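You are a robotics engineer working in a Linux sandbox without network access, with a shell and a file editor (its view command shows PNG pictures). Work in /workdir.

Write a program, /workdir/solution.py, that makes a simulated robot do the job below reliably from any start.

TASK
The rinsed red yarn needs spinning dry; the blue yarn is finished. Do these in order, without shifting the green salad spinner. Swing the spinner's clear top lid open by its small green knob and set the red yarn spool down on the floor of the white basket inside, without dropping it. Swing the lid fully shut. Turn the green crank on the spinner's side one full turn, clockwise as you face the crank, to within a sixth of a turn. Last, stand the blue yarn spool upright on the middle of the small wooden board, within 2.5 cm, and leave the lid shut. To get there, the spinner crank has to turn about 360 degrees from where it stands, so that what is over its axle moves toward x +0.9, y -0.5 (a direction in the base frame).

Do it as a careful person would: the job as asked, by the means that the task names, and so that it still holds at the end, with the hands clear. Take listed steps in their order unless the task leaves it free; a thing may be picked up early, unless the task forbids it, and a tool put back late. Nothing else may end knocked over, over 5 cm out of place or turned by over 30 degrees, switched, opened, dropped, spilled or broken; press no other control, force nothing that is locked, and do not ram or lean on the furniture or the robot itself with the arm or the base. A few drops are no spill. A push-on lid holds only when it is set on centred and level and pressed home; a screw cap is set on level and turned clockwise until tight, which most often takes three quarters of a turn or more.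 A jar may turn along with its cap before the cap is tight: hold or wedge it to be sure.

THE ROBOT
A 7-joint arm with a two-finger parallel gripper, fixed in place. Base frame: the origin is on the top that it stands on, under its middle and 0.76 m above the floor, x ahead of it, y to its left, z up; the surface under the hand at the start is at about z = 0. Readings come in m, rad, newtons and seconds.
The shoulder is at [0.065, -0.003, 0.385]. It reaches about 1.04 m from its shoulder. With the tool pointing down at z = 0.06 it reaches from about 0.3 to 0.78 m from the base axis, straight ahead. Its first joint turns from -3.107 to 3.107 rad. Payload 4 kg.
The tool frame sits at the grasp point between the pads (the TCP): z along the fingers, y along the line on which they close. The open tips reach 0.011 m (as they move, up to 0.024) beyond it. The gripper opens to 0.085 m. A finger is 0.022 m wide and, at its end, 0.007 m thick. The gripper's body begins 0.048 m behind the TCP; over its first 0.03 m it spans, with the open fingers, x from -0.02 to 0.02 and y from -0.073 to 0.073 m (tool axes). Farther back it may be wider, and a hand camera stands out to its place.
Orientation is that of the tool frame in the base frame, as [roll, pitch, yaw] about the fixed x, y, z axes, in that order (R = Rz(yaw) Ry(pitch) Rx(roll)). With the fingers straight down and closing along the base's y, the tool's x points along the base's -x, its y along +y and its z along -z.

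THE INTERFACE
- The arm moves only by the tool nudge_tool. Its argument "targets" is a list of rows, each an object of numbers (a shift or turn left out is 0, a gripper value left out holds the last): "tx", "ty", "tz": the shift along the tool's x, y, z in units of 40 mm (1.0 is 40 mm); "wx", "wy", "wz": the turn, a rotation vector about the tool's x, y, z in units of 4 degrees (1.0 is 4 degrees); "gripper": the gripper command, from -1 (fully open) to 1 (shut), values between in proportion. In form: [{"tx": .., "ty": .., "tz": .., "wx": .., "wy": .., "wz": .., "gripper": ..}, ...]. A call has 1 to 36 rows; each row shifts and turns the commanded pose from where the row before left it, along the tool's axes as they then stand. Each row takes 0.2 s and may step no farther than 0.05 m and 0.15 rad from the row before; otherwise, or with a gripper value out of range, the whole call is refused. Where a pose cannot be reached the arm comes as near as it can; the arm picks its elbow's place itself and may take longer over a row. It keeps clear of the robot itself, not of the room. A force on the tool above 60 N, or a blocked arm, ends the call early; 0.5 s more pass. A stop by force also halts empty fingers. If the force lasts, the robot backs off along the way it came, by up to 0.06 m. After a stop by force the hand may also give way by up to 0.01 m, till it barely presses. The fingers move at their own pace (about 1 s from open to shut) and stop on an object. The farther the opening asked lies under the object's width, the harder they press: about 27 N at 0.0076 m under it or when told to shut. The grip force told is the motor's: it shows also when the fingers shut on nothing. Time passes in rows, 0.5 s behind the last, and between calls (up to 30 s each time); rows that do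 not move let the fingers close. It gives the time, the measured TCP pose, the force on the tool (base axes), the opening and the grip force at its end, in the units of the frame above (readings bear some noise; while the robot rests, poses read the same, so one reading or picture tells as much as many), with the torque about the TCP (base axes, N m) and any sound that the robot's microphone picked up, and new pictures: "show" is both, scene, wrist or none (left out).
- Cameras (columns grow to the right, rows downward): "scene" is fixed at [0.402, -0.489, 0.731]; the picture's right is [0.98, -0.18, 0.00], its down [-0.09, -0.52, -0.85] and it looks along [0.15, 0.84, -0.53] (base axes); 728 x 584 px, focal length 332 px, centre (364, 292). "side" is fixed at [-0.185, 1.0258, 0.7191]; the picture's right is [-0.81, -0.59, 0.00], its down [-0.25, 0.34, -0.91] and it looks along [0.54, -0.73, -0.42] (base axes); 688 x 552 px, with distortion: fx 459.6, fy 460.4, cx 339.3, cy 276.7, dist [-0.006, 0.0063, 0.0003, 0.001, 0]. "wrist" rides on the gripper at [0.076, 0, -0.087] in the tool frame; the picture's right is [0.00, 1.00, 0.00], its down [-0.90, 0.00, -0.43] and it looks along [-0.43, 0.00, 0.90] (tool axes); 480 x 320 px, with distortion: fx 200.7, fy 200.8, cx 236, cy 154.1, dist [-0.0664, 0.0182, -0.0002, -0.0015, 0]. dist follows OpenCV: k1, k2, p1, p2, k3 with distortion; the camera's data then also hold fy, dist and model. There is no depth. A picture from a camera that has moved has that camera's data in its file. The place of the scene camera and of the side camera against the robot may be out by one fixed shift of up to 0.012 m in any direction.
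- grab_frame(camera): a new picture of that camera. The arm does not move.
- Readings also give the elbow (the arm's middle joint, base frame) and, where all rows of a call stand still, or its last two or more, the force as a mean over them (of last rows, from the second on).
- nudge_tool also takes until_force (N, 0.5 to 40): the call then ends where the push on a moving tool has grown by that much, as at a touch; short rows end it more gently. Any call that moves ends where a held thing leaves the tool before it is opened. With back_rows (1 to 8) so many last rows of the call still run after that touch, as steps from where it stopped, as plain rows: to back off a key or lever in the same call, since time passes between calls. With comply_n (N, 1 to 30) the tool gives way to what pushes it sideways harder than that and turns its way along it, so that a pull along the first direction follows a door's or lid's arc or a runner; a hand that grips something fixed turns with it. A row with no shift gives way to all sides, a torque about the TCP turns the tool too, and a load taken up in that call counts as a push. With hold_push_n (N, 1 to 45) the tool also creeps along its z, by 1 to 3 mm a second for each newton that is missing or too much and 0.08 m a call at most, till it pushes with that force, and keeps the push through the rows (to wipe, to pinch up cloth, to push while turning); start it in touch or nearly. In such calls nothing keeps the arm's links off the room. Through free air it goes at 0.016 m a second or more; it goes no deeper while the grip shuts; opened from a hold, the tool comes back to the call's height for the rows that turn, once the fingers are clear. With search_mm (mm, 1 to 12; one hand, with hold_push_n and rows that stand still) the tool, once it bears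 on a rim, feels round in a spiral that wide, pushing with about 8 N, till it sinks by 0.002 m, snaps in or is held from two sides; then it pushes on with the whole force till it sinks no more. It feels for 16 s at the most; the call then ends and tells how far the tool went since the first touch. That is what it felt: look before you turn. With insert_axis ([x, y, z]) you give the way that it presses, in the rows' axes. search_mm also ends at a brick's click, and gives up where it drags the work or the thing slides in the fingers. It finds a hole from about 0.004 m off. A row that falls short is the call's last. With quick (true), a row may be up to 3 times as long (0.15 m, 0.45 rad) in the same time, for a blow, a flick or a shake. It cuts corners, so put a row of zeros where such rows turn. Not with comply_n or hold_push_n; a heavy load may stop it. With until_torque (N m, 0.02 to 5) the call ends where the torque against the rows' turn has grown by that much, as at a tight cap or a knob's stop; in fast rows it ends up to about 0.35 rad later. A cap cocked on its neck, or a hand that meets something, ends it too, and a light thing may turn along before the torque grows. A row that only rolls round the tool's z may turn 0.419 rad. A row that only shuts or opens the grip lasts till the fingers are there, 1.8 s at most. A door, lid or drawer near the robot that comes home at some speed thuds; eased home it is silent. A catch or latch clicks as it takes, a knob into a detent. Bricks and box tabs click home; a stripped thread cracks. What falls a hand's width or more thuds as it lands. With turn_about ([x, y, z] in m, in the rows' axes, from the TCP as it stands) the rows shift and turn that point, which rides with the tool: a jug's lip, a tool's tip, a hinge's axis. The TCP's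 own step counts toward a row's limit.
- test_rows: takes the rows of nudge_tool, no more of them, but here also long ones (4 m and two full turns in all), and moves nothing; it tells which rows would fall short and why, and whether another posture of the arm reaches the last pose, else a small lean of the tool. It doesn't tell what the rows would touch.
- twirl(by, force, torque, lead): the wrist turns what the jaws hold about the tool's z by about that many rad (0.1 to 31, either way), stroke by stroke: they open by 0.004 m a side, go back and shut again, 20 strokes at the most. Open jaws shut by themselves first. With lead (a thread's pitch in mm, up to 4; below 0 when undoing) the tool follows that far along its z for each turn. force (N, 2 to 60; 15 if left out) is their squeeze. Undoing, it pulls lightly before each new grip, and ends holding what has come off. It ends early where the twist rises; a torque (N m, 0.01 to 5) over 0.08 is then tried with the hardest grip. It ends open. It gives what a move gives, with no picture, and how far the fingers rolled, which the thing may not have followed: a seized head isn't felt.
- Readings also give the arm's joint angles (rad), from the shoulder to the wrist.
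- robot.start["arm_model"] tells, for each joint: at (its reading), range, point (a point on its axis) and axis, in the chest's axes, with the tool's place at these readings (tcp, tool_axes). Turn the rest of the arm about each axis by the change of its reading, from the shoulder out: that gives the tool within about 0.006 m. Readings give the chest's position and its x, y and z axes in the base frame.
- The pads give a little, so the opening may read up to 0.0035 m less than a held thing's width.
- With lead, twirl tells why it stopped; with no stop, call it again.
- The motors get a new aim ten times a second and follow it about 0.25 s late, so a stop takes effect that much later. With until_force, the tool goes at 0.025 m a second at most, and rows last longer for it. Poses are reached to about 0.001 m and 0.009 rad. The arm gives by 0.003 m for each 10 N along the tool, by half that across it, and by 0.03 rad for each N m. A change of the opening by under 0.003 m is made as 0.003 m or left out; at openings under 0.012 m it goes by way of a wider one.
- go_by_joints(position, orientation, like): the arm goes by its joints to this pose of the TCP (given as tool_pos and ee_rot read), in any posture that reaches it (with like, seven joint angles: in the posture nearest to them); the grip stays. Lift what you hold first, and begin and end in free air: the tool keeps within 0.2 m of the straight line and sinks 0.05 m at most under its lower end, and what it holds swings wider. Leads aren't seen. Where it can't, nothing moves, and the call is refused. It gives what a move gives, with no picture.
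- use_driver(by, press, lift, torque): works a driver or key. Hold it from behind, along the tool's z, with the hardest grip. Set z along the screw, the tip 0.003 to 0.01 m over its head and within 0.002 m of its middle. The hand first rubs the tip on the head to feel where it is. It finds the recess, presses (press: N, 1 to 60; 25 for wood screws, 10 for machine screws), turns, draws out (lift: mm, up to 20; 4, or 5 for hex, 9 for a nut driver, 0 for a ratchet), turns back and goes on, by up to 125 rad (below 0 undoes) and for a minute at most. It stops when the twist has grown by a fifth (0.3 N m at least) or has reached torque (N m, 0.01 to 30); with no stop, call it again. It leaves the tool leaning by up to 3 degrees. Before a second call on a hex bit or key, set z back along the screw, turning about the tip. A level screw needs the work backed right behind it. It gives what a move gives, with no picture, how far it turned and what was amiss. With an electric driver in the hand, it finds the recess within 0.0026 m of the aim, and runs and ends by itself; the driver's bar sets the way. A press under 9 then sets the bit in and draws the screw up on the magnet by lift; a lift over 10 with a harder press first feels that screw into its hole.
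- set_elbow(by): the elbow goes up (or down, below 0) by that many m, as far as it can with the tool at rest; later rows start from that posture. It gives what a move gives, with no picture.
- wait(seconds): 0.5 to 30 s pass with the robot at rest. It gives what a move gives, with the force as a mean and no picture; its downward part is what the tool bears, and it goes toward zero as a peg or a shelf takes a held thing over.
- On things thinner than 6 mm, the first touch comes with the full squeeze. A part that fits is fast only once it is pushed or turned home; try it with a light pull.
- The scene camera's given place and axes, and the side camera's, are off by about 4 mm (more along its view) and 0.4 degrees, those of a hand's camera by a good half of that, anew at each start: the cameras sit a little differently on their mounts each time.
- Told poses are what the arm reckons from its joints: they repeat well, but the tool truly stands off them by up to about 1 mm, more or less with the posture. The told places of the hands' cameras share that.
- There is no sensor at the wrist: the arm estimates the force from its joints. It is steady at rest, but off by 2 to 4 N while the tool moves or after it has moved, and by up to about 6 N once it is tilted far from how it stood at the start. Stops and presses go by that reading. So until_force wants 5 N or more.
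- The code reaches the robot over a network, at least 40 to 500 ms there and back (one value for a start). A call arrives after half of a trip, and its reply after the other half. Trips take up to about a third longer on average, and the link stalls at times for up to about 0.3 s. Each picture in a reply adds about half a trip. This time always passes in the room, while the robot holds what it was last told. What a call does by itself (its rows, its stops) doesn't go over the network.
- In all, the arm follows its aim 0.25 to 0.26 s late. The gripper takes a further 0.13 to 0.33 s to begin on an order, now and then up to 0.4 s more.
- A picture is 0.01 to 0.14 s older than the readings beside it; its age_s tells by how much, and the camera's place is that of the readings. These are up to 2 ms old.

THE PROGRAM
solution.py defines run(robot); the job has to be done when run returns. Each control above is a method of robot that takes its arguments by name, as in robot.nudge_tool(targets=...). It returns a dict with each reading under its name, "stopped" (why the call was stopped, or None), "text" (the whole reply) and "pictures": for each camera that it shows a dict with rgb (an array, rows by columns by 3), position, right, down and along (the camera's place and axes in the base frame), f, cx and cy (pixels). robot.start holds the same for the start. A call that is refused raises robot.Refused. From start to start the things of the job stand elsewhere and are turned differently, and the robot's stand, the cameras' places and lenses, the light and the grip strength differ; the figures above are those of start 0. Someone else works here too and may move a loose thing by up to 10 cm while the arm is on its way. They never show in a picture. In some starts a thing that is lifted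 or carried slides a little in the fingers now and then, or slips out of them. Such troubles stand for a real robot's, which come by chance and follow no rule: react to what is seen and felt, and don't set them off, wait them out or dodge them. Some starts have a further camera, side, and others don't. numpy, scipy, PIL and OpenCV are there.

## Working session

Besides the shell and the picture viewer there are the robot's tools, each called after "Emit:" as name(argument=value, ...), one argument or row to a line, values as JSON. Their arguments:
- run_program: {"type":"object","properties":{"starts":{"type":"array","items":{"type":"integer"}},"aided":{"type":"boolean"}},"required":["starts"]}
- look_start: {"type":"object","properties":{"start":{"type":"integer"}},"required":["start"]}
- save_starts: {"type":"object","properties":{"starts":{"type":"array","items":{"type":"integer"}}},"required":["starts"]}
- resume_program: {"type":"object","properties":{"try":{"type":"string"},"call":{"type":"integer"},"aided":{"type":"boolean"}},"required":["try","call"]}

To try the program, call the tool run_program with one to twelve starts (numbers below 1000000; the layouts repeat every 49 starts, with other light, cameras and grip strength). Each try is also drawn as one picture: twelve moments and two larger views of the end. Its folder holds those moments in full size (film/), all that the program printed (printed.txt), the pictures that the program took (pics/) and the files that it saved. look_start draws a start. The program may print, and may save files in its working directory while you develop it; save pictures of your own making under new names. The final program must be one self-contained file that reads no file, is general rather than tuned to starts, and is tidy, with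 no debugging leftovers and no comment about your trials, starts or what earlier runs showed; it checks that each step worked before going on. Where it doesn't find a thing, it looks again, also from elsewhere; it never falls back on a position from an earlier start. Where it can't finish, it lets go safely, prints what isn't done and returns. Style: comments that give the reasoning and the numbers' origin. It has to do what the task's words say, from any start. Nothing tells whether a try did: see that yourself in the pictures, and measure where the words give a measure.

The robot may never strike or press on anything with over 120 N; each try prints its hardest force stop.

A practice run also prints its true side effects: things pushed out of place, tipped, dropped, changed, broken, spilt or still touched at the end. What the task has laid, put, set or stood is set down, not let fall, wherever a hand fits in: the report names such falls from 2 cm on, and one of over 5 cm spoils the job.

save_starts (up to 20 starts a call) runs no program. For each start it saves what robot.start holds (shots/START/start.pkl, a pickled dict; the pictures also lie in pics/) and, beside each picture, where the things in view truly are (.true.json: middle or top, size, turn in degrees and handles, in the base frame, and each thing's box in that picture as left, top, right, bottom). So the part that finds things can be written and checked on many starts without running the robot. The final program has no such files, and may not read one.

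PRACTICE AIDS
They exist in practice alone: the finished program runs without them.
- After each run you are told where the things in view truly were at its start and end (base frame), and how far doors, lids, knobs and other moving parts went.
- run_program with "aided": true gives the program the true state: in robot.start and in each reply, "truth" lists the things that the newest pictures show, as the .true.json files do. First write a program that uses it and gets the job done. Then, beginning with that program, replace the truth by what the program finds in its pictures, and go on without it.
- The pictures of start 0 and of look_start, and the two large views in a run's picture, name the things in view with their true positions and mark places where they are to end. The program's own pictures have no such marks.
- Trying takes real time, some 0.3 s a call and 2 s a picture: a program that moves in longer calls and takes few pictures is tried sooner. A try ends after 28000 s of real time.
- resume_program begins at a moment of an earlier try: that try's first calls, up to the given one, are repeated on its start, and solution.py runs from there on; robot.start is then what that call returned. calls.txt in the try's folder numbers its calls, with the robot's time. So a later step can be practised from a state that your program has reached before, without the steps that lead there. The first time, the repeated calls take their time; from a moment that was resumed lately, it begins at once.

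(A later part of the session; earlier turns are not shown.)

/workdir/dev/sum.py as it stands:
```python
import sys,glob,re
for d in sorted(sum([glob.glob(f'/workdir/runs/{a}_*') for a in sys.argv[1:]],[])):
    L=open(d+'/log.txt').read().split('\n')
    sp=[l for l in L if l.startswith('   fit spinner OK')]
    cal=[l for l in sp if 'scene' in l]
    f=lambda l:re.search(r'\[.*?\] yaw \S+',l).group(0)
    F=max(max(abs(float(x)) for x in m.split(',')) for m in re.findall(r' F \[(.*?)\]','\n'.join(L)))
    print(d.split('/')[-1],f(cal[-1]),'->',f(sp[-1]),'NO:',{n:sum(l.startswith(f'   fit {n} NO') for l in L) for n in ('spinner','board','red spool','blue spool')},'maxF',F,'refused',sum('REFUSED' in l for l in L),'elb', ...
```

Emit:
run_program(
  starts=[9850,10000,10200,10400,10550,10700,10850,11050,11250,11550,11750,11950],
)

```text
start 9850: the program ran to its end; ended at 412 s after 225 calls; force stops 0; side effects: none; picture: runs/033_start9850/film.png
truly, at the start (base frame, m): spinner lid middle [0.352, 0.38, 0.246], turned to -0.0 degrees (shut 0.0, open 95.0); yarn spool middle [0.616, 0.24, 0.045], turned -138.0 degrees; spinner basket top [0.353, 0.377, 0.119], turned -161.0 degrees; spinner crank middle [0.188, 0.32, 0.045], turned to -0.0 degrees (shut 0.0, open 360.0); yarn spool middle [0.389, -0.023, 0.045], turned -66.0 degrees; breakfast board middle [0.808, -0.026, 0.006], turned 69.0 degrees
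truly, at the end (base frame, m): spinner lid middle [0.353, 0.379, 0.246], turned to -0.0 degrees (shut 0.0, open 95.0); yarn spool middle [0.354, 0.378, 0.164], turned -52.0 degrees; spinner crank middle [0.189, 0.32, 0.045], turned to 360.7 degrees (shut 0.0, open 360.0); yarn spool middle [0.809, -0.024, 0.057], turned 158.0 degrees; breakfast board middle [0.808, -0.026, 0.006], turned 69.0 degrees
truly, parts that move: spinner lid turns from 0 (shut) to 95 (open) degrees: -0 at the start, -0 to 91.9 on the way, -0 at the end; spinner crank turns from 0 (shut) to 360 (open) degrees: -0 at the start, -0 to 360.7 on the way, 360.7 at the end; spinner basket turns from 0 (shut) to 360 (open) degrees: -0 at the start, -0 to -0 on the way, -0 at the end; spinner basket turns from 0 (shut) to 360 (open) degrees: 0 at the start, 0 to 0 on the way, 0 at the end; spinner basket turns from 0 (shut) to 360 (open) degrees: 0 at the start, 0 to 2164.4 on the way, 2164.4 at the end; spinner basket turns from 0 (shut) to 360 (open) degrees: 0 at the start, 0 to 2164.4 on the way, 2164.4 at the end; spinner basket turns from 0 (shut) to 360 (open) degrees: 681.9 at the start, 681.9 to 1002.4 on the way, 1002.4 at the end
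All done.

start 10000: the program ran to its end; ended at 479 s after 206 calls; force stops 0; side effects: none; picture: runs/033_start10000/film.png
truly, at the start (base frame, m): spinner lid middle [0.585, 0.172, 0.246], turned to -0.0 degrees (shut 0.0, open 95.0); yarn spool middle [0.786, 0.107, 0.045], turned 45.0 degrees; spinner crank middle [0.462, 0.295, 0.045], turned to -0.0 degrees (shut 0.0, open 360.0); yarn spool middle [0.657, -0.217, 0.045], turned -121.0 degrees; breakfast board middle [0.886, 0.039, 0.006], turned 123.0 degrees
truly, at the end (base frame, m): spinner lid middle [0.587, 0.17, 0.246], turned to -0.0 degrees (shut 0.0, open 95.0); yarn spool middle [0.6, 0.155, 0.164], turned -94.0 degrees; spinner crank middle [0.465, 0.294, 0.045], turned to 362.3 degrees (shut 0.0, open 360.0); yarn spool middle [0.884, 0.036, 0.057], turned -159.0 degrees; breakfast board middle [0.886, 0.039, 0.006], turned 123.0 degrees; spinner basket middle [0.585, 0.168, 0.146], turned to 2173.6 degrees (shut 0.0, open 360.0); salad spinner middle [0.582, 0.169, 0.125], turned 134.0 degrees
truly, parts that move: spinner lid turns from 0 (shut) to 95 (open) degrees: -0 at the start, -0 to 92.4 on the way, -0 at the end; spinner crank turns from 0 (shut) to 360 (open) degrees: -0 at the start, -0 to 362.4 on the way, 362.3 at the end; spinner basket turns from 0 (shut) to 360 (open) degrees: -0 at the start, -0 to -0 on the way, -0 at the end; spinner basket turns from 0 (shut) to 360 (open) degrees: -0 at the start, -0 to 2174.6 on the way, 2173.6 at the end
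All done.

start 10200: the program ran to its end; ended at 403 s after 198 calls; force stops 0; side effects: none; picture: runs/033_start10200/film.png
truly, at the start (base frame, m): spinner lid middle [0.594, 0.347, 0.546], turned to -0.0 degrees (shut 0.0, open 95.0); yarn spool middle [0.833, 0.031, 0.345], turned -8.0 degrees; spinner basket top [0.596, 0.345, 0.419], turned -123.0 degrees; spinner crank middle [0.501, 0.199, 0.345], turned to -0.0 degrees (shut 0.0, open 360.0); yarn spool middle [0.573, -0.071, 0.345], turned 51.0 degrees; breakfast board middle [0.806, -0.17, 0.306], turned -34.0 degrees
truly, at the end (base frame, m): spinner lid middle [0.593, 0.345, 0.546], turned to -0.0 degrees (shut 0.0, open 95.0); yarn spool middle [0.607, 0.356, 0.464], turned 34.0 degrees; spinner basket top [0.596, 0.343, 0.419], turned -109.0 degrees; spinner crank middle [0.499, 0.198, 0.345], turned to 362.3 degrees (shut 0.0, open 360.0); yarn spool middle [0.805, -0.171, 0.357], turned -14.0 degrees; breakfast board middle [0.806, -0.17, 0.306], turned -34.0 degrees
truly, parts that move: spinner lid turns from 0 (shut) to 95 (open) degrees: -0 at the start, -0 to 92 on the way, -0 at the end; spinner crank turns from 0 (shut) to 360 (open) degrees: -0 at the start, -0.3 to 362.3 on the way, 362.3 at the end; spinner basket turns from 0 (shut) to 360 (open) degrees: -0 at the start, -0 to -0 on the way, 0 at the end; spinner basket turns from 0 (shut) to 360 (open) degrees: -0 at the start, -1.7 to 0.4 on the way, -1.7 at the end; spinner basket turns from 0 (shut) to 360 (open) degrees: 335.7 at the start, 335.7 to 713.9 on the way, 713.9 at the end; spinner basket turns from 0 (shut) to 360 (open) degrees: 360.6 at the start, 358.2 to 1429.9 on the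 way, 1429.9 at the end; spinner basket turns from 0 (shut) to 360 (open) degrees: 1057.4 at the start, 1057.4 to 1428.5 on the way, 1428.5 at the end; spinner basket turns from 0 (shut) to 360 (open) degrees: 1770.1 at the start, 1770.1 to 1798.3 on the way, 1798.3 at the end
All done.

start 10400: the program ran to its end; ended at 429 s after 211 calls; force stops 0; side effects: none; picture: runs/033_start10400/film.png
truly, at the start (base frame, m): spinner lid middle [0.449, 0.19, 0.246], turned to -0.0 degrees (shut 0.0, open 95.0); yarn spool middle [0.728, 0.011, 0.045], turned 27.0 degrees; spinner basket top [0.449, 0.193, 0.119], turned 5.0 degrees; spinner crank middle [0.623, 0.21, 0.045], turned to -0.0 degrees (shut 0.0, open 360.0); yarn spool middle [0.601, -0.151, 0.045], turned -151.0 degrees; breakfast board middle [0.885, -0.144, 0.006], turned 66.0 degrees
truly, at the end (base frame, m): spinner lid middle [0.448, 0.183, 0.246], turned to -0.0 degrees (shut 0.0, open 95.0); yarn spool middle [0.448, 0.184, 0.164], turned 90.0 degrees; spinner basket top [0.447, 0.186, 0.119], turned 4.0 degrees; spinner crank middle [0.621, 0.202, 0.045], turned to 359.8 degrees (shut 0.0, open 360.0); yarn spool middle [0.885, -0.146, 0.057], turned 112.0 degrees; breakfast board middle [0.885, -0.144, 0.006], turned 66.0 degrees
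truly, parts that move: spinner lid turns from 0 (shut) to 95 (open) degrees: -0 at the start, -0 to 91.8 on the way, -0 at the end; spinner crank turns from 0 (shut) to 360 (open) degrees: -0 at the start, -0 to 360.1 on the way, 359.8 at the end; spinner basket turns from 0 (shut) to 360 (open) degrees: -0 at the start, -0 to -0 on the way, -0 at the end; spinner basket turns from 0 (shut) to 360 (open) degrees: 0 at the start, 0 to 0 on the way, 0 at the end; spinner basket turns from 0 (shut) to 360 (open) degrees: 0 at the start, 0 to 0 on the way, 0 at the end; spinner basket turns from 0 (shut) to 360 (open) degrees: 0 at the start, 0 to 1458.4 on the way, 1458.4 at the end; spinner basket turns from 0 (shut) to 360 (open) degrees: 350 at the start, 350 to 371.8 on the way, 370.3 at the end; spinner basket turns from 0 (shut) to 360 (open) degrees: 717.6 at the start, 717.6 to 717.6 on the way, 717.6 at the end
All done.

start 10550: the program ran to its end; ended at 433 s after 204 calls; force stops 0; side effects: none; picture: runs/033_start10550/film.png
truly, at the start (base frame, m): spinner lid middle [0.426, 0.016, 0.246], turned to -0.0 degrees (shut 0.0, open 95.0); yarn spool middle [0.47, 0.331, 0.045], turned 43.0 degrees; spinner basket top [0.424, 0.015, 0.119], turned 125.0 degrees; spinner crank middle [0.323, 0.158, 0.045], turned to -0.0 degrees (shut 0.0, open 360.0); yarn spool middle [0.728, 0.297, 0.045], turned 15.0 degrees; breakfast board middle [0.517, 0.641, 0.006], turned 70.0 degrees
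truly, at the end (base frame, m): spinner lid middle [0.426, 0.015, 0.246], turned to -0.0 degrees (shut 0.0, open 95.0); yarn spool middle [0.426, 0.013, 0.164], turned 77.0 degrees; spinner basket top [0.424, 0.013, 0.119], turned 131.0 degrees; spinner crank middle [0.323, 0.156, 0.045], turned to 360.9 degrees (shut 0.0, open 360.0); yarn spool middle [0.517, 0.643, 0.057], turned 84.0 degrees; breakfast board middle [0.517, 0.641, 0.006], turned 70.0 degrees
truly, parts that move: spinner lid turns from 0 (shut) to 95 (open) degrees: -0 at the start, -0 to 93 on the way, -0 at the end; spinner crank turns from 0 (shut) to 360 (open) degrees: -0 at the start, -0 to 361 on the way, 360.9 at the end; spinner basket turns from 0 (shut) to 360 (open) degrees: -0 at the start, -0 to 2166.1 on the way, 2165.5 at the end; spinner basket turns from 0 (shut) to 360 (open) degrees: -0 at the start, -0 to -0 on the way, 0 at the end; spinner basket turns from 0 (shut) to 360 (open) degrees: -0 at the start, -0 to 0.2 on the way, 0.2 at the end; spinner basket turns from 0 (shut) to 360 (open) degrees: 0.2 at the start, 0.1 to 0.2 on the way, 0.1 at the end; spinner basket turns from 0 (shut) to 360 (open) degrees: 337.1 at the start, 337.1 to 337.1 on the way, 337.1 at the end; spinner basket turns from 0 (shut) to 360 (open) degrees: 363 at the start, 363 to 363.3 on the way, 363.3 at the end
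All done.

start 10700: the program ran to its end; ended at 375 s after 202 calls; force stops 0; side effects: none; picture: runs/033_start10700/film.png
truly, at the start (base frame, m): spinner lid middle [0.533, 0.086, 0.246], turned to -0.0 degrees (shut 0.0, open 95.0); yarn spool middle [0.721, -0.028, 0.045], turned 45.0 degrees; spinner basket top [0.53, 0.088, 0.119], turned 64.0 degrees; spinner crank middle [0.607, 0.244, 0.045], turned to -0.0 degrees (shut 0.0, open 360.0); yarn spool middle [0.525, -0.33, 0.045], turned 26.0 degrees; breakfast board middle [0.885, -0.004, 0.006], turned 37.0 degrees
truly, at the end (base frame, m): spinner lid middle [0.533, 0.084, 0.246], turned to -0.0 degrees (shut 0.0, open 95.0); yarn spool middle [0.531, 0.086, 0.164], turned 141.0 degrees; spinner crank middle [0.609, 0.241, 0.045], turned to 361.2 degrees (shut 0.0, open 360.0); yarn spool middle [0.886, -0.004, 0.057], turned 171.0 degrees; breakfast board middle [0.885, -0.004, 0.006], turned 37.0 degrees; spinner basket middle [0.53, 0.085, 0.146], turned to 2167.3 degrees (shut 0.0, open 360.0); salad spinner middle [0.529, 0.088, 0.125], turned 64.0 degrees
truly, parts that move: spinner lid turns from 0 (shut) to 95 (open) degrees: -0 at the start, -0 to 92.7 on the way, -0 at the end; spinner crank turns from 0 (shut) to 360 (open) degrees: -0 at the start, -0.3 to 361.2 on the way, 361.2 at the end; spinner basket turns from 0 (shut) to 360 (open) degrees: -0 at the start, -1.8 to 2167.3 on the way, 2167.3 at the end; spinner basket turns from 0 (shut) to 360 (open) degrees: -0 at the start, -0 to -0 on the way, -0 at the end; spinner basket turns from 0 (shut) to 360 (open) degrees: -0 at the start, -1.8 to 350.7 on the way, 350.7 at the end; spinner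 basket turns from 0 (shut) to 360 (open) degrees: 681.3 at the start, 681.3 to 1799.6 on the way, 1799.6 at the end
All done.

start 10850: the program ran to its end; ended at 471 s after 207 calls; force stops 0; side effects: none; picture: runs/033_start10850/film.png
truly, at the start (base frame, m): spinner lid middle [0.551, 0.083, 0.246], turned to -0.0 degrees (shut 0.0, open 95.0); yarn spool middle [0.866, 0.015, 0.045], turned 162.0 degrees; spinner basket top [0.549, 0.085, 0.119], turned 41.0 degrees; spinner crank middle [0.68, 0.2, 0.045], turned to -0.0 degrees (shut 0.0, open 360.0); yarn spool middle [0.617, -0.287, 0.045], turned 180.0 degrees; breakfast board middle [0.879, -0.172, 0.006], turned -55.0 degrees
truly, at the end (base frame, m): spinner lid middle [0.55, 0.082, 0.246], turned to -0.0 degrees (shut 0.0, open 95.0); yarn spool middle [0.543, 0.093, 0.164], turned -90.0 degrees; spinner basket top [0.548, 0.084, 0.119], turned 37.0 degrees; spinner crank middle [0.679, 0.2, 0.045], turned to 359.3 degrees (shut 0.0, open 360.0); yarn spool middle [0.879, -0.173, 0.057], turned -84.0 degrees; breakfast board middle [0.879, -0.172, 0.006], turned -55.0 degrees; spinner basket middle [0.548, 0.084, 0.146], turned to 2155.8 degrees (shut 0.0, open 360.0); salad spinner middle [0.549, 0.088, 0.125], turned 41.0 degrees
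truly, parts that move: spinner lid turns from 0 (shut) to 95 (open) degrees: -0 at the start, -0 to 92.1 on the way, -0 at the end; spinner crank turns from 0 (shut) to 360 (open) degrees: -0 at the start, -0.1 to 359.4 on the way, 359.3 at the end; spinner basket turns from 0 (shut) to 360 (open) degrees: -0 at the start, -0 to -0 on the way, -0 at the end; spinner basket turns from 0 (shut) to 360 (open) degrees: 0 at the start, 0 to 346.2 on the way, 346.2 at the end; spinner basket turns from 0 (shut) to 360 (open) degrees: 0 at the start, -0.5 to 1441 on the way, 1441 at the end; spinner basket turns from 0 (shut) to 360 (open) degrees: -0.5 at the start, -0.5 to 704.2 on the way, 704 at the end; spinner basket turns from 0 (shut) to 360 (open) degrees: -0.5 at the start, -0.5 to 346.9 on the way, 346.7 at the end; spinner basket turns from 0 (shut) to 360 (open) degrees: 325.9 at the start, 325.9 to 325.9 on the way, 325.9 at the end
All done.

start 11050: the program ran to its end; ended at 457 s after 227 calls; force stops 0; side effects: none; picture: runs/033_start11050/film.png
truly, at the start (base frame, m): spinner lid middle [0.465, 0.645, 0.246], turned to -0.0 degrees (shut 0.0, open 95.0); yarn spool middle [0.531, 0.396, 0.045], turned 116.0 degrees; spinner crank middle [0.301, 0.586, 0.045], turned to -0.0 degrees (shut 0.0, open 360.0); yarn spool middle [0.364, 0.324, 0.045], turned -87.0 degrees; breakfast board middle [0.678, 0.145, 0.006], turned -176.0 degrees
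truly, at the end (base frame, m): spinner lid middle [0.466, 0.645, 0.246], turned to -0.0 degrees (shut 0.0, open 95.0); yarn spool middle [0.46, 0.638, 0.164], turned 15.0 degrees; spinner basket top [0.467, 0.642, 0.119], turned -165.0 degrees; spinner crank middle [0.302, 0.586, 0.045], turned to 359.3 degrees (shut 0.0, open 360.0); yarn spool middle [0.68, 0.145, 0.057], turned -51.0 degrees; breakfast board middle [0.678, 0.145, 0.006], turned -176.0 degrees
truly, parts that move: spinner lid turns from 0 (shut) to 95 (open) degrees: -0 at the start, -0 to 92.7 on the way, -0 at the end; spinner crank turns from 0 (shut) to 360 (open) degrees: -0 at the start, -0.1 to 359.4 on the way, 359.3 at the end; spinner basket turns from 0 (shut) to 360 (open) degrees: -0 at the start, -0.4 to 2156.1 on the way, 2156.1 at the end; spinner basket turns from 0 (shut) to 360 (open) degrees: -0 at the start, -0.4 to -0 on the way, -0.4 at the end; spinner basket turns from 0 (shut) to 360 (open) degrees: 354.7 at the start, 354.4 to 354.7 on the way, 354.4 at the end; spinner basket turns from 0 (shut) to 360 (open) degrees: 721.3 at the start, 721 to 1038.6 on the way, 1038.6 at the end; spinner basket turns from 0 (shut) to 360 (open) degrees: 1059.1 at the start, 1059.1 to 1791.6 on the way, 1791.4 at the end; spinner basket turns from 0 (shut) to 360 (open) degrees: 2132 at the start, 2132 to 2132 on the way, 2132 at the end
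All done.

start 11250: the program ran to its end; ended at 427 s after 209 calls; force stops 0; side effects: none; picture: runs/033_start11250/film.png
truly, at the start (base frame, m): spinner lid middle [0.337, 0.392, 0.246], turned to -0.0 degrees (shut 0.0, open 95.0); yarn spool middle [0.078, 0.564, 0.045], turned -125.0 degrees; spinner basket top [0.339, 0.394, 0.119], turned -61.0 degrees; spinner crank middle [0.423, 0.241, 0.045], turned to -0.0 degrees (shut 0.0, open 360.0); yarn spool middle [0.443, 0.667, 0.045], turned 25.0 degrees; breakfast board middle [-0.021, 0.784, 0.006], turned -92.0 degrees
truly, at the end (base frame, m): spinner lid middle [0.337, 0.391, 0.246], turned to -0.0 degrees (shut 0.0, open 95.0); yarn spool middle [0.339, 0.392, 0.164], turned -58.0 degrees; spinner basket top [0.339, 0.392, 0.119], turned -64.0 degrees; spinner crank middle [0.423, 0.239, 0.045], turned to 359.6 degrees (shut 0.0, open 360.0); yarn spool middle [-0.026, 0.783, 0.057], turned 106.0 degrees; breakfast board middle [-0.021, 0.784, 0.006], turned -92.0 degrees; spinner basket middle [0.339, 0.392, 0.146], turned to 2157.7 degrees (shut 0.0, open 360.0)
truly, parts that move: spinner lid turns from 0 (shut) to 95 (open) degrees: -0 at the start, -0 to 92.5 on the way, -0 at the end; spinner crank turns from 0 (shut) to 360 (open) degrees: -0 at the start, -0.2 to 359.7 on the way, 359.6 at the end; spinner basket turns from 0 (shut) to 360 (open) degrees: -0 at the start, -0 to -0 on the way, 0 at the end; spinner basket turns from 0 (shut) to 360 (open) degrees: 0 at the start, 0 to 0 on the way, 0 at the end; spinner basket turns from 0 (shut) to 360 (open) degrees: 0 at the start, -1.1 to 0 on the way, -1.1 at the end; spinner basket turns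 from 0 (shut) to 360 (open) degrees: -1.1 at the start, -1.1 to -1.1 on the way, -1.1 at the end; spinner basket turns from 0 (shut) to 360 (open) degrees: -1.1 at the start, -1.3 to -1.1 on the way, -1.3 at the end; spinner basket turns from 0 (shut) to 360 (open) degrees: 334.2 at the start, 334.2 to 713.8 on the way, 711.2 at the end
All done.

start 11550: the program ran to its end; ended at 404 s after 207 calls; force stops 0; side effects: none; picture: runs/033_start11550/film.png
truly, at the start (base frame, m): spinner lid middle [0.396, 0.166, 0.246], turned to -0.0 degrees (shut 0.0, open 95.0); yarn spool middle [0.697, 0.13, 0.045], turned -60.0 degrees; spinner basket top [0.394, 0.165, 0.119], turned 123.0 degrees; spinner crank middle [0.299, 0.311, 0.045], turned to -0.0 degrees (shut 0.0, open 360.0); yarn spool middle [0.507, -0.114, 0.045], turned -170.0 degrees; breakfast board middle [0.846, -0.078, 0.006], turned -43.0 degrees; spinner basket middle [0.394, 0.165, 0.146], turned to -0.0 degrees (shut 0.0, open 360.0)
truly, at the end (base frame, m): spinner lid middle [0.398, 0.166, 0.246], turned to -0.0 degrees (shut 0.0, open 95.0); yarn spool middle [0.391, 0.172, 0.164], turned 37.0 degrees; spinner basket top [0.395, 0.165, 0.119], turned 128.0 degrees; spinner crank middle [0.301, 0.312, 0.045], turned to 360.8 degrees (shut 0.0, open 360.0); yarn spool middle [0.848, -0.079, 0.057], turned 100.0 degrees; breakfast board middle [0.846, -0.078, 0.006], turned -43.0 degrees
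truly, parts that move: spinner lid turns from 0 (shut) to 95 (open) degrees: -0 at the start, -0 to 92.4 on the way, -0 at the end; spinner crank turns from 0 (shut) to 360 (open) degrees: -0 at the start, -0 to 360.8 on the way, 360.8 at the end; spinner basket turns from 0 (shut) to 360 (open) degrees: -0 at the start, -0 to -0 on the way, -0 at the end; spinner basket turns from 0 (shut) to 360 (open) degrees: -0 at the start, -0 to 1428.5 on the way, 1428.5 at the end; spinner basket turns from 0 (shut) to 360 (open) degrees: 0.6 at the start, 0.6 to 0.6 on the way, 0.6 at the end; spinner basket turns from 0 (shut) to 360 (open) degrees: 0.6 at the start, 0.6 to 1052.4 on the way, 1052.4 at the end; spinner basket turns from 0 (shut) to 360 (open) degrees: 1077.4 at the start, 1077.4 to 1078.5 on the way, 1078.5 at the end; spinner basket turns from 0 (shut) to 360 (open) degrees: 1428.5 at the start, 1428.5 to 1794.5 on the way, 1793.7 at the end
All done.

start 11750: the program ran to its end; ended at 415 s after 217 calls; force stops 0; side effects: none; picture: runs/033_start11750/film.png
truly, at the start (base frame, m): spinner lid middle [0.31, 0.151, 0.246], turned to -0.0 degrees (shut 0.0, open 95.0); yarn spool middle [0.27, 0.503, 0.045], turned -166.0 degrees; spinner basket top [0.307, 0.151, 0.119], turned 93.0 degrees; spinner crank middle [0.297, 0.325, 0.045], turned to -0.0 degrees (shut 0.0, open 360.0); yarn spool middle [0.456, 0.533, 0.045], turned -37.0 degrees; breakfast board middle [0.041, 0.813, 0.006], turned -125.0 degrees; spinner basket middle [0.307, 0.151, 0.146], turned to -0.0 degrees (shut 0.0, open 360.0)
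truly, at the end (base frame, m): spinner lid middle [0.312, 0.152, 0.246], turned to -0.0 degrees (shut 0.0, open 95.0); yarn spool middle [0.311, 0.154, 0.164], turned -179.0 degrees; spinner basket top [0.31, 0.152, 0.119], turned 95.0 degrees; spinner crank middle [0.301, 0.326, 0.045], turned to 360.4 degrees (shut 0.0, open 360.0); yarn spool middle [0.04, 0.812, 0.057], turned 51.0 degrees; breakfast board middle [0.041, 0.813, 0.006], turned -125.0 degrees
truly, parts that move: spinner lid turns from 0 (shut) to 95 (open) degrees: -0 at the start, -0 to 91.5 on the way, -0 at the end; spinner crank turns from 0 (shut) to 360 (open) degrees: -0 at the start, -0 to 360.4 on the way, 360.4 at the end; spinner basket turns from 0 (shut) to 360 (open) degrees: -0 at the start, -0 to -0 on the way, -0 at the end; spinner basket turns from 0 (shut) to 360 (open) degrees: -0 at the start, -0 to -0 on the way, 0 at the end; spinner basket turns from 0 (shut) to 360 (open) degrees: 0 at the start, 0 to 0 on the way, 0 at the end; spinner basket turns from 0 (shut) to 360 (open) degrees: 0 at the start, 0 to 0 on the way, 0 at the end; spinner basket turns from 0 (shut) to 360 (open) degrees: 0 at the start, 0 to 0 on the way, 0 at the end; spinner basket turns from 0 (shut) to 360 (open) degrees: 0 at the start, 0 to 2162.3 on the way, 2162.2 at the end
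All done.

start 11950: the program ran to its end; ended at 407 s after 198 calls; force stops 0; side effects: none; picture: runs/033_start11950/film.png
truly, at the start (base frame, m): spinner lid middle [0.376, 0.169, 0.246], turned to -0.0 degrees (shut 0.0, open 95.0); yarn spool middle [0.666, -0.027, 0.045], turned 123.0 degrees; spinner basket top [0.374, 0.17, 0.119], turned 50.0 degrees; spinner crank middle [0.485, 0.305, 0.045], turned to -0.0 degrees (shut 0.0, open 360.0); yarn spool middle [0.565, -0.161, 0.045], turned 140.0 degrees; breakfast board middle [0.868, -0.047, 0.006], turned -149.0 degrees
truly, at the end (base frame, m): spinner lid middle [0.377, 0.169, 0.246], turned to -0.0 degrees (shut 0.0, open 95.0); yarn spool middle [0.377, 0.172, 0.164], turned -126.0 degrees; spinner basket top [0.374, 0.171, 0.119], turned 71.0 degrees; spinner crank middle [0.488, 0.304, 0.045], turned to 363.5 degrees (shut 0.0, open 360.0); yarn spool middle [0.868, -0.048, 0.057], turned -90.0 degrees; breakfast board middle [0.868, -0.047, 0.006], turned -149.0 degrees
truly, parts that move: spinner lid turns from 0 (shut) to 95 (open) degrees: -0 at the start, -0 to 92.1 on the way, -0 at the end; spinner crank turns from 0 (shut) to 360 (open) degrees: -0 at the start, -0.2 to 363.5 on the way, 363.5 at the end; spinner basket turns from 0 (shut) to 360 (open) degrees: -0 at the start, -0 to -0 on the way, -0 at the end; spinner basket turns from 0 (shut) to 360 (open) degrees: 0 at the start, 0 to 1808.9 on the way, 1808.9 at the end; spinner basket turns from 0 (shut) to 360 (open) degrees: 0 at the start, 0 to 0.1 on the way, 0.1 at the end; spinner basket turns from 0 (shut) to 360 (open) degrees: 0.1 at the start, -1.2 to 0.1 on the way, -1.2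 at the end; spinner basket turns from 0 (shut) to 360 (open) degrees: 335.5 at the start, 335.5 to 354.7 on the way, 352.6 at the end; spinner basket turns from 0 (shut) to 360 (open) degrees: 1808.9 at the start, 1808.9 to 2180.9 on the way, 2180.9 at the end
All done.
```

```bash
cd /workdir && ls && cat build.sh && wc -l src/*.py && python dev/sum.py 033 2>&1 | tail -40
```

```text
__pycache__
build.sh
common.py
dev
mont.py
old
pics
runs
shots
solution.py
src
start0
tab.py
#!/bin/bash
cd /workdir; python - "$1" <<'P'
import glob,sys
parts=[open(f).read().strip('\n') for f in sorted(glob.glob('src/p*.py'))]
if sys.argv[1]=='spy': parts.append(open('dev/spy.py').read().strip('\n'))
open('solution.py','w').write('\n\n\n'.join(parts)+'\n')
P
python -m py_compile solution.py && wc -l solution.py
  185 src/p1_head.py
  325 src/p2_plan.py
  246 src/p3_ways.py
   69 src/p4_hand.py
  143 src/p5_eyes.py
  194 src/p6_find.py
  308 src/p7_job.py
 1470 total
033_start10000 [ 0.5843  0.1709 -0.0011] yaw 134.5 -> [ 0.5862  0.1689 -0.0011] yaw 134.7 NO: {'spinner': 0, 'board': 0, 'red spool': 0, 'blue spool': 0} maxF 4.9 refused 0 elb 0.015 lookouts 0 cpu 65.6
033_start10200 [0.5957 0.3454 0.2991] yaw -122.8 -> [0.5955 0.3434 0.2991] yaw -123.0 NO: {'spinner': 0, 'board': 0, 'red spool': 0, 'blue spool': 0} maxF 6.8 refused 0 elb 0.016 lookouts 0 cpu 70.6
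033_start10400 [0.4469 0.1907 0.0004] yaw 5.5 -> [0.4452 0.1839 0.0004] yaw 5.3 NO: {'spinner': 0, 'board': 0, 'red spool': 0, 'blue spool': 0} maxF 8.8 refused 1 elb 0.022 lookouts 0 cpu 64.4
033_start10550 [ 0.4252  0.0144 -0.0009] yaw 125.4 -> [ 0.4255  0.0124 -0.0009] yaw 125.8 NO: {'spinner': 0, 'board': 0, 'red spool': 0, 'blue spool': 0} maxF 9.7 refused 0 elb 0.011 lookouts 0 cpu 61.6
033_start10700 [0.5307 0.0859 0.0002] yaw 64.0 -> [0.5305 0.0834 0.0002] yaw 63.5 NO: {'spinner': 0, 'board': 0, 'red spool': 0, 'blue spool': 0} maxF 6.7 refused 0 elb 0.017 lookouts 0 cpu 63.1
033_start10850 [ 0.5502  0.0846 -0.0002] yaw 41.4 -> [ 0.5498  0.084  -0.0002] yaw 41.4 NO: {'spinner': 0, 'board': 0, 'red spool': 0, 'blue spool': 0} maxF 7.6 refused 0 elb 0.013 lookouts 0 cpu 55.3
033_start11050 [0.4648 0.6417 0.    ] yaw -161.2 -> [0.4658 0.6415 0.    ] yaw -161.2 NO: {'spinner': 0, 'board': 0, 'red spool': 0, 'blue spool': 0} maxF 5.6 refused 1 elb 0.195 lookouts 0 cpu 77.5
033_start11250 [ 0.3395  0.3935 -0.0008] yaw -61.1 -> [ 0.3396  0.3918 -0.0008] yaw -61.1 NO: {'spinner': 0, 'board': 0, 'red spool': 0, 'blue spool': 0} maxF 5.3 refused 0 elb 0.011 lookouts 0 cpu 61.5
033_start11550 [ 0.3958  0.1655 -0.0004] yaw 123.0 -> [ 0.3973  0.1657 -0.0004] yaw 123.0 NO: {'spinner': 0, 'board': 0, 'red spool': 0, 'blue spool': 0} maxF 6.1 refused 0 elb 0.013 lookouts 0 cpu 63.1
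033_start11750 [ 0.3092  0.15   -0.0007] yaw 93.5 -> [ 0.3118  0.1505 -0.0007] yaw 92.9 NO: {'spinner': 1, 'board': 0, 'red spool': 0, 'blue spool': 0} maxF 11.2 refused 0 elb 0.019 lookouts 0 cpu 72.8
033_start11950 [ 0.3735  0.1691 -0.001 ] yaw 50.1 -> [ 0.374   0.1701 -0.001 ] yaw 50.5 NO: {'spinner': 0, 'board': 0, 'red spool': 0, 'blue spool': 0} maxF 9.2 refused 0 elb 0.013 lookouts 0 cpu 60.5
033_start9850 [0.3528 0.3775 0.0009] yaw -160.8 -> [0.3539 0.3768 0.0009] yaw -160.8 NO: {'spinner': 0, 'board': 0, 'red spool': 0, 'blue spool': 0} maxF 7.9 refused 0 elb 0.011 lookouts 0 cpu 62.2
```

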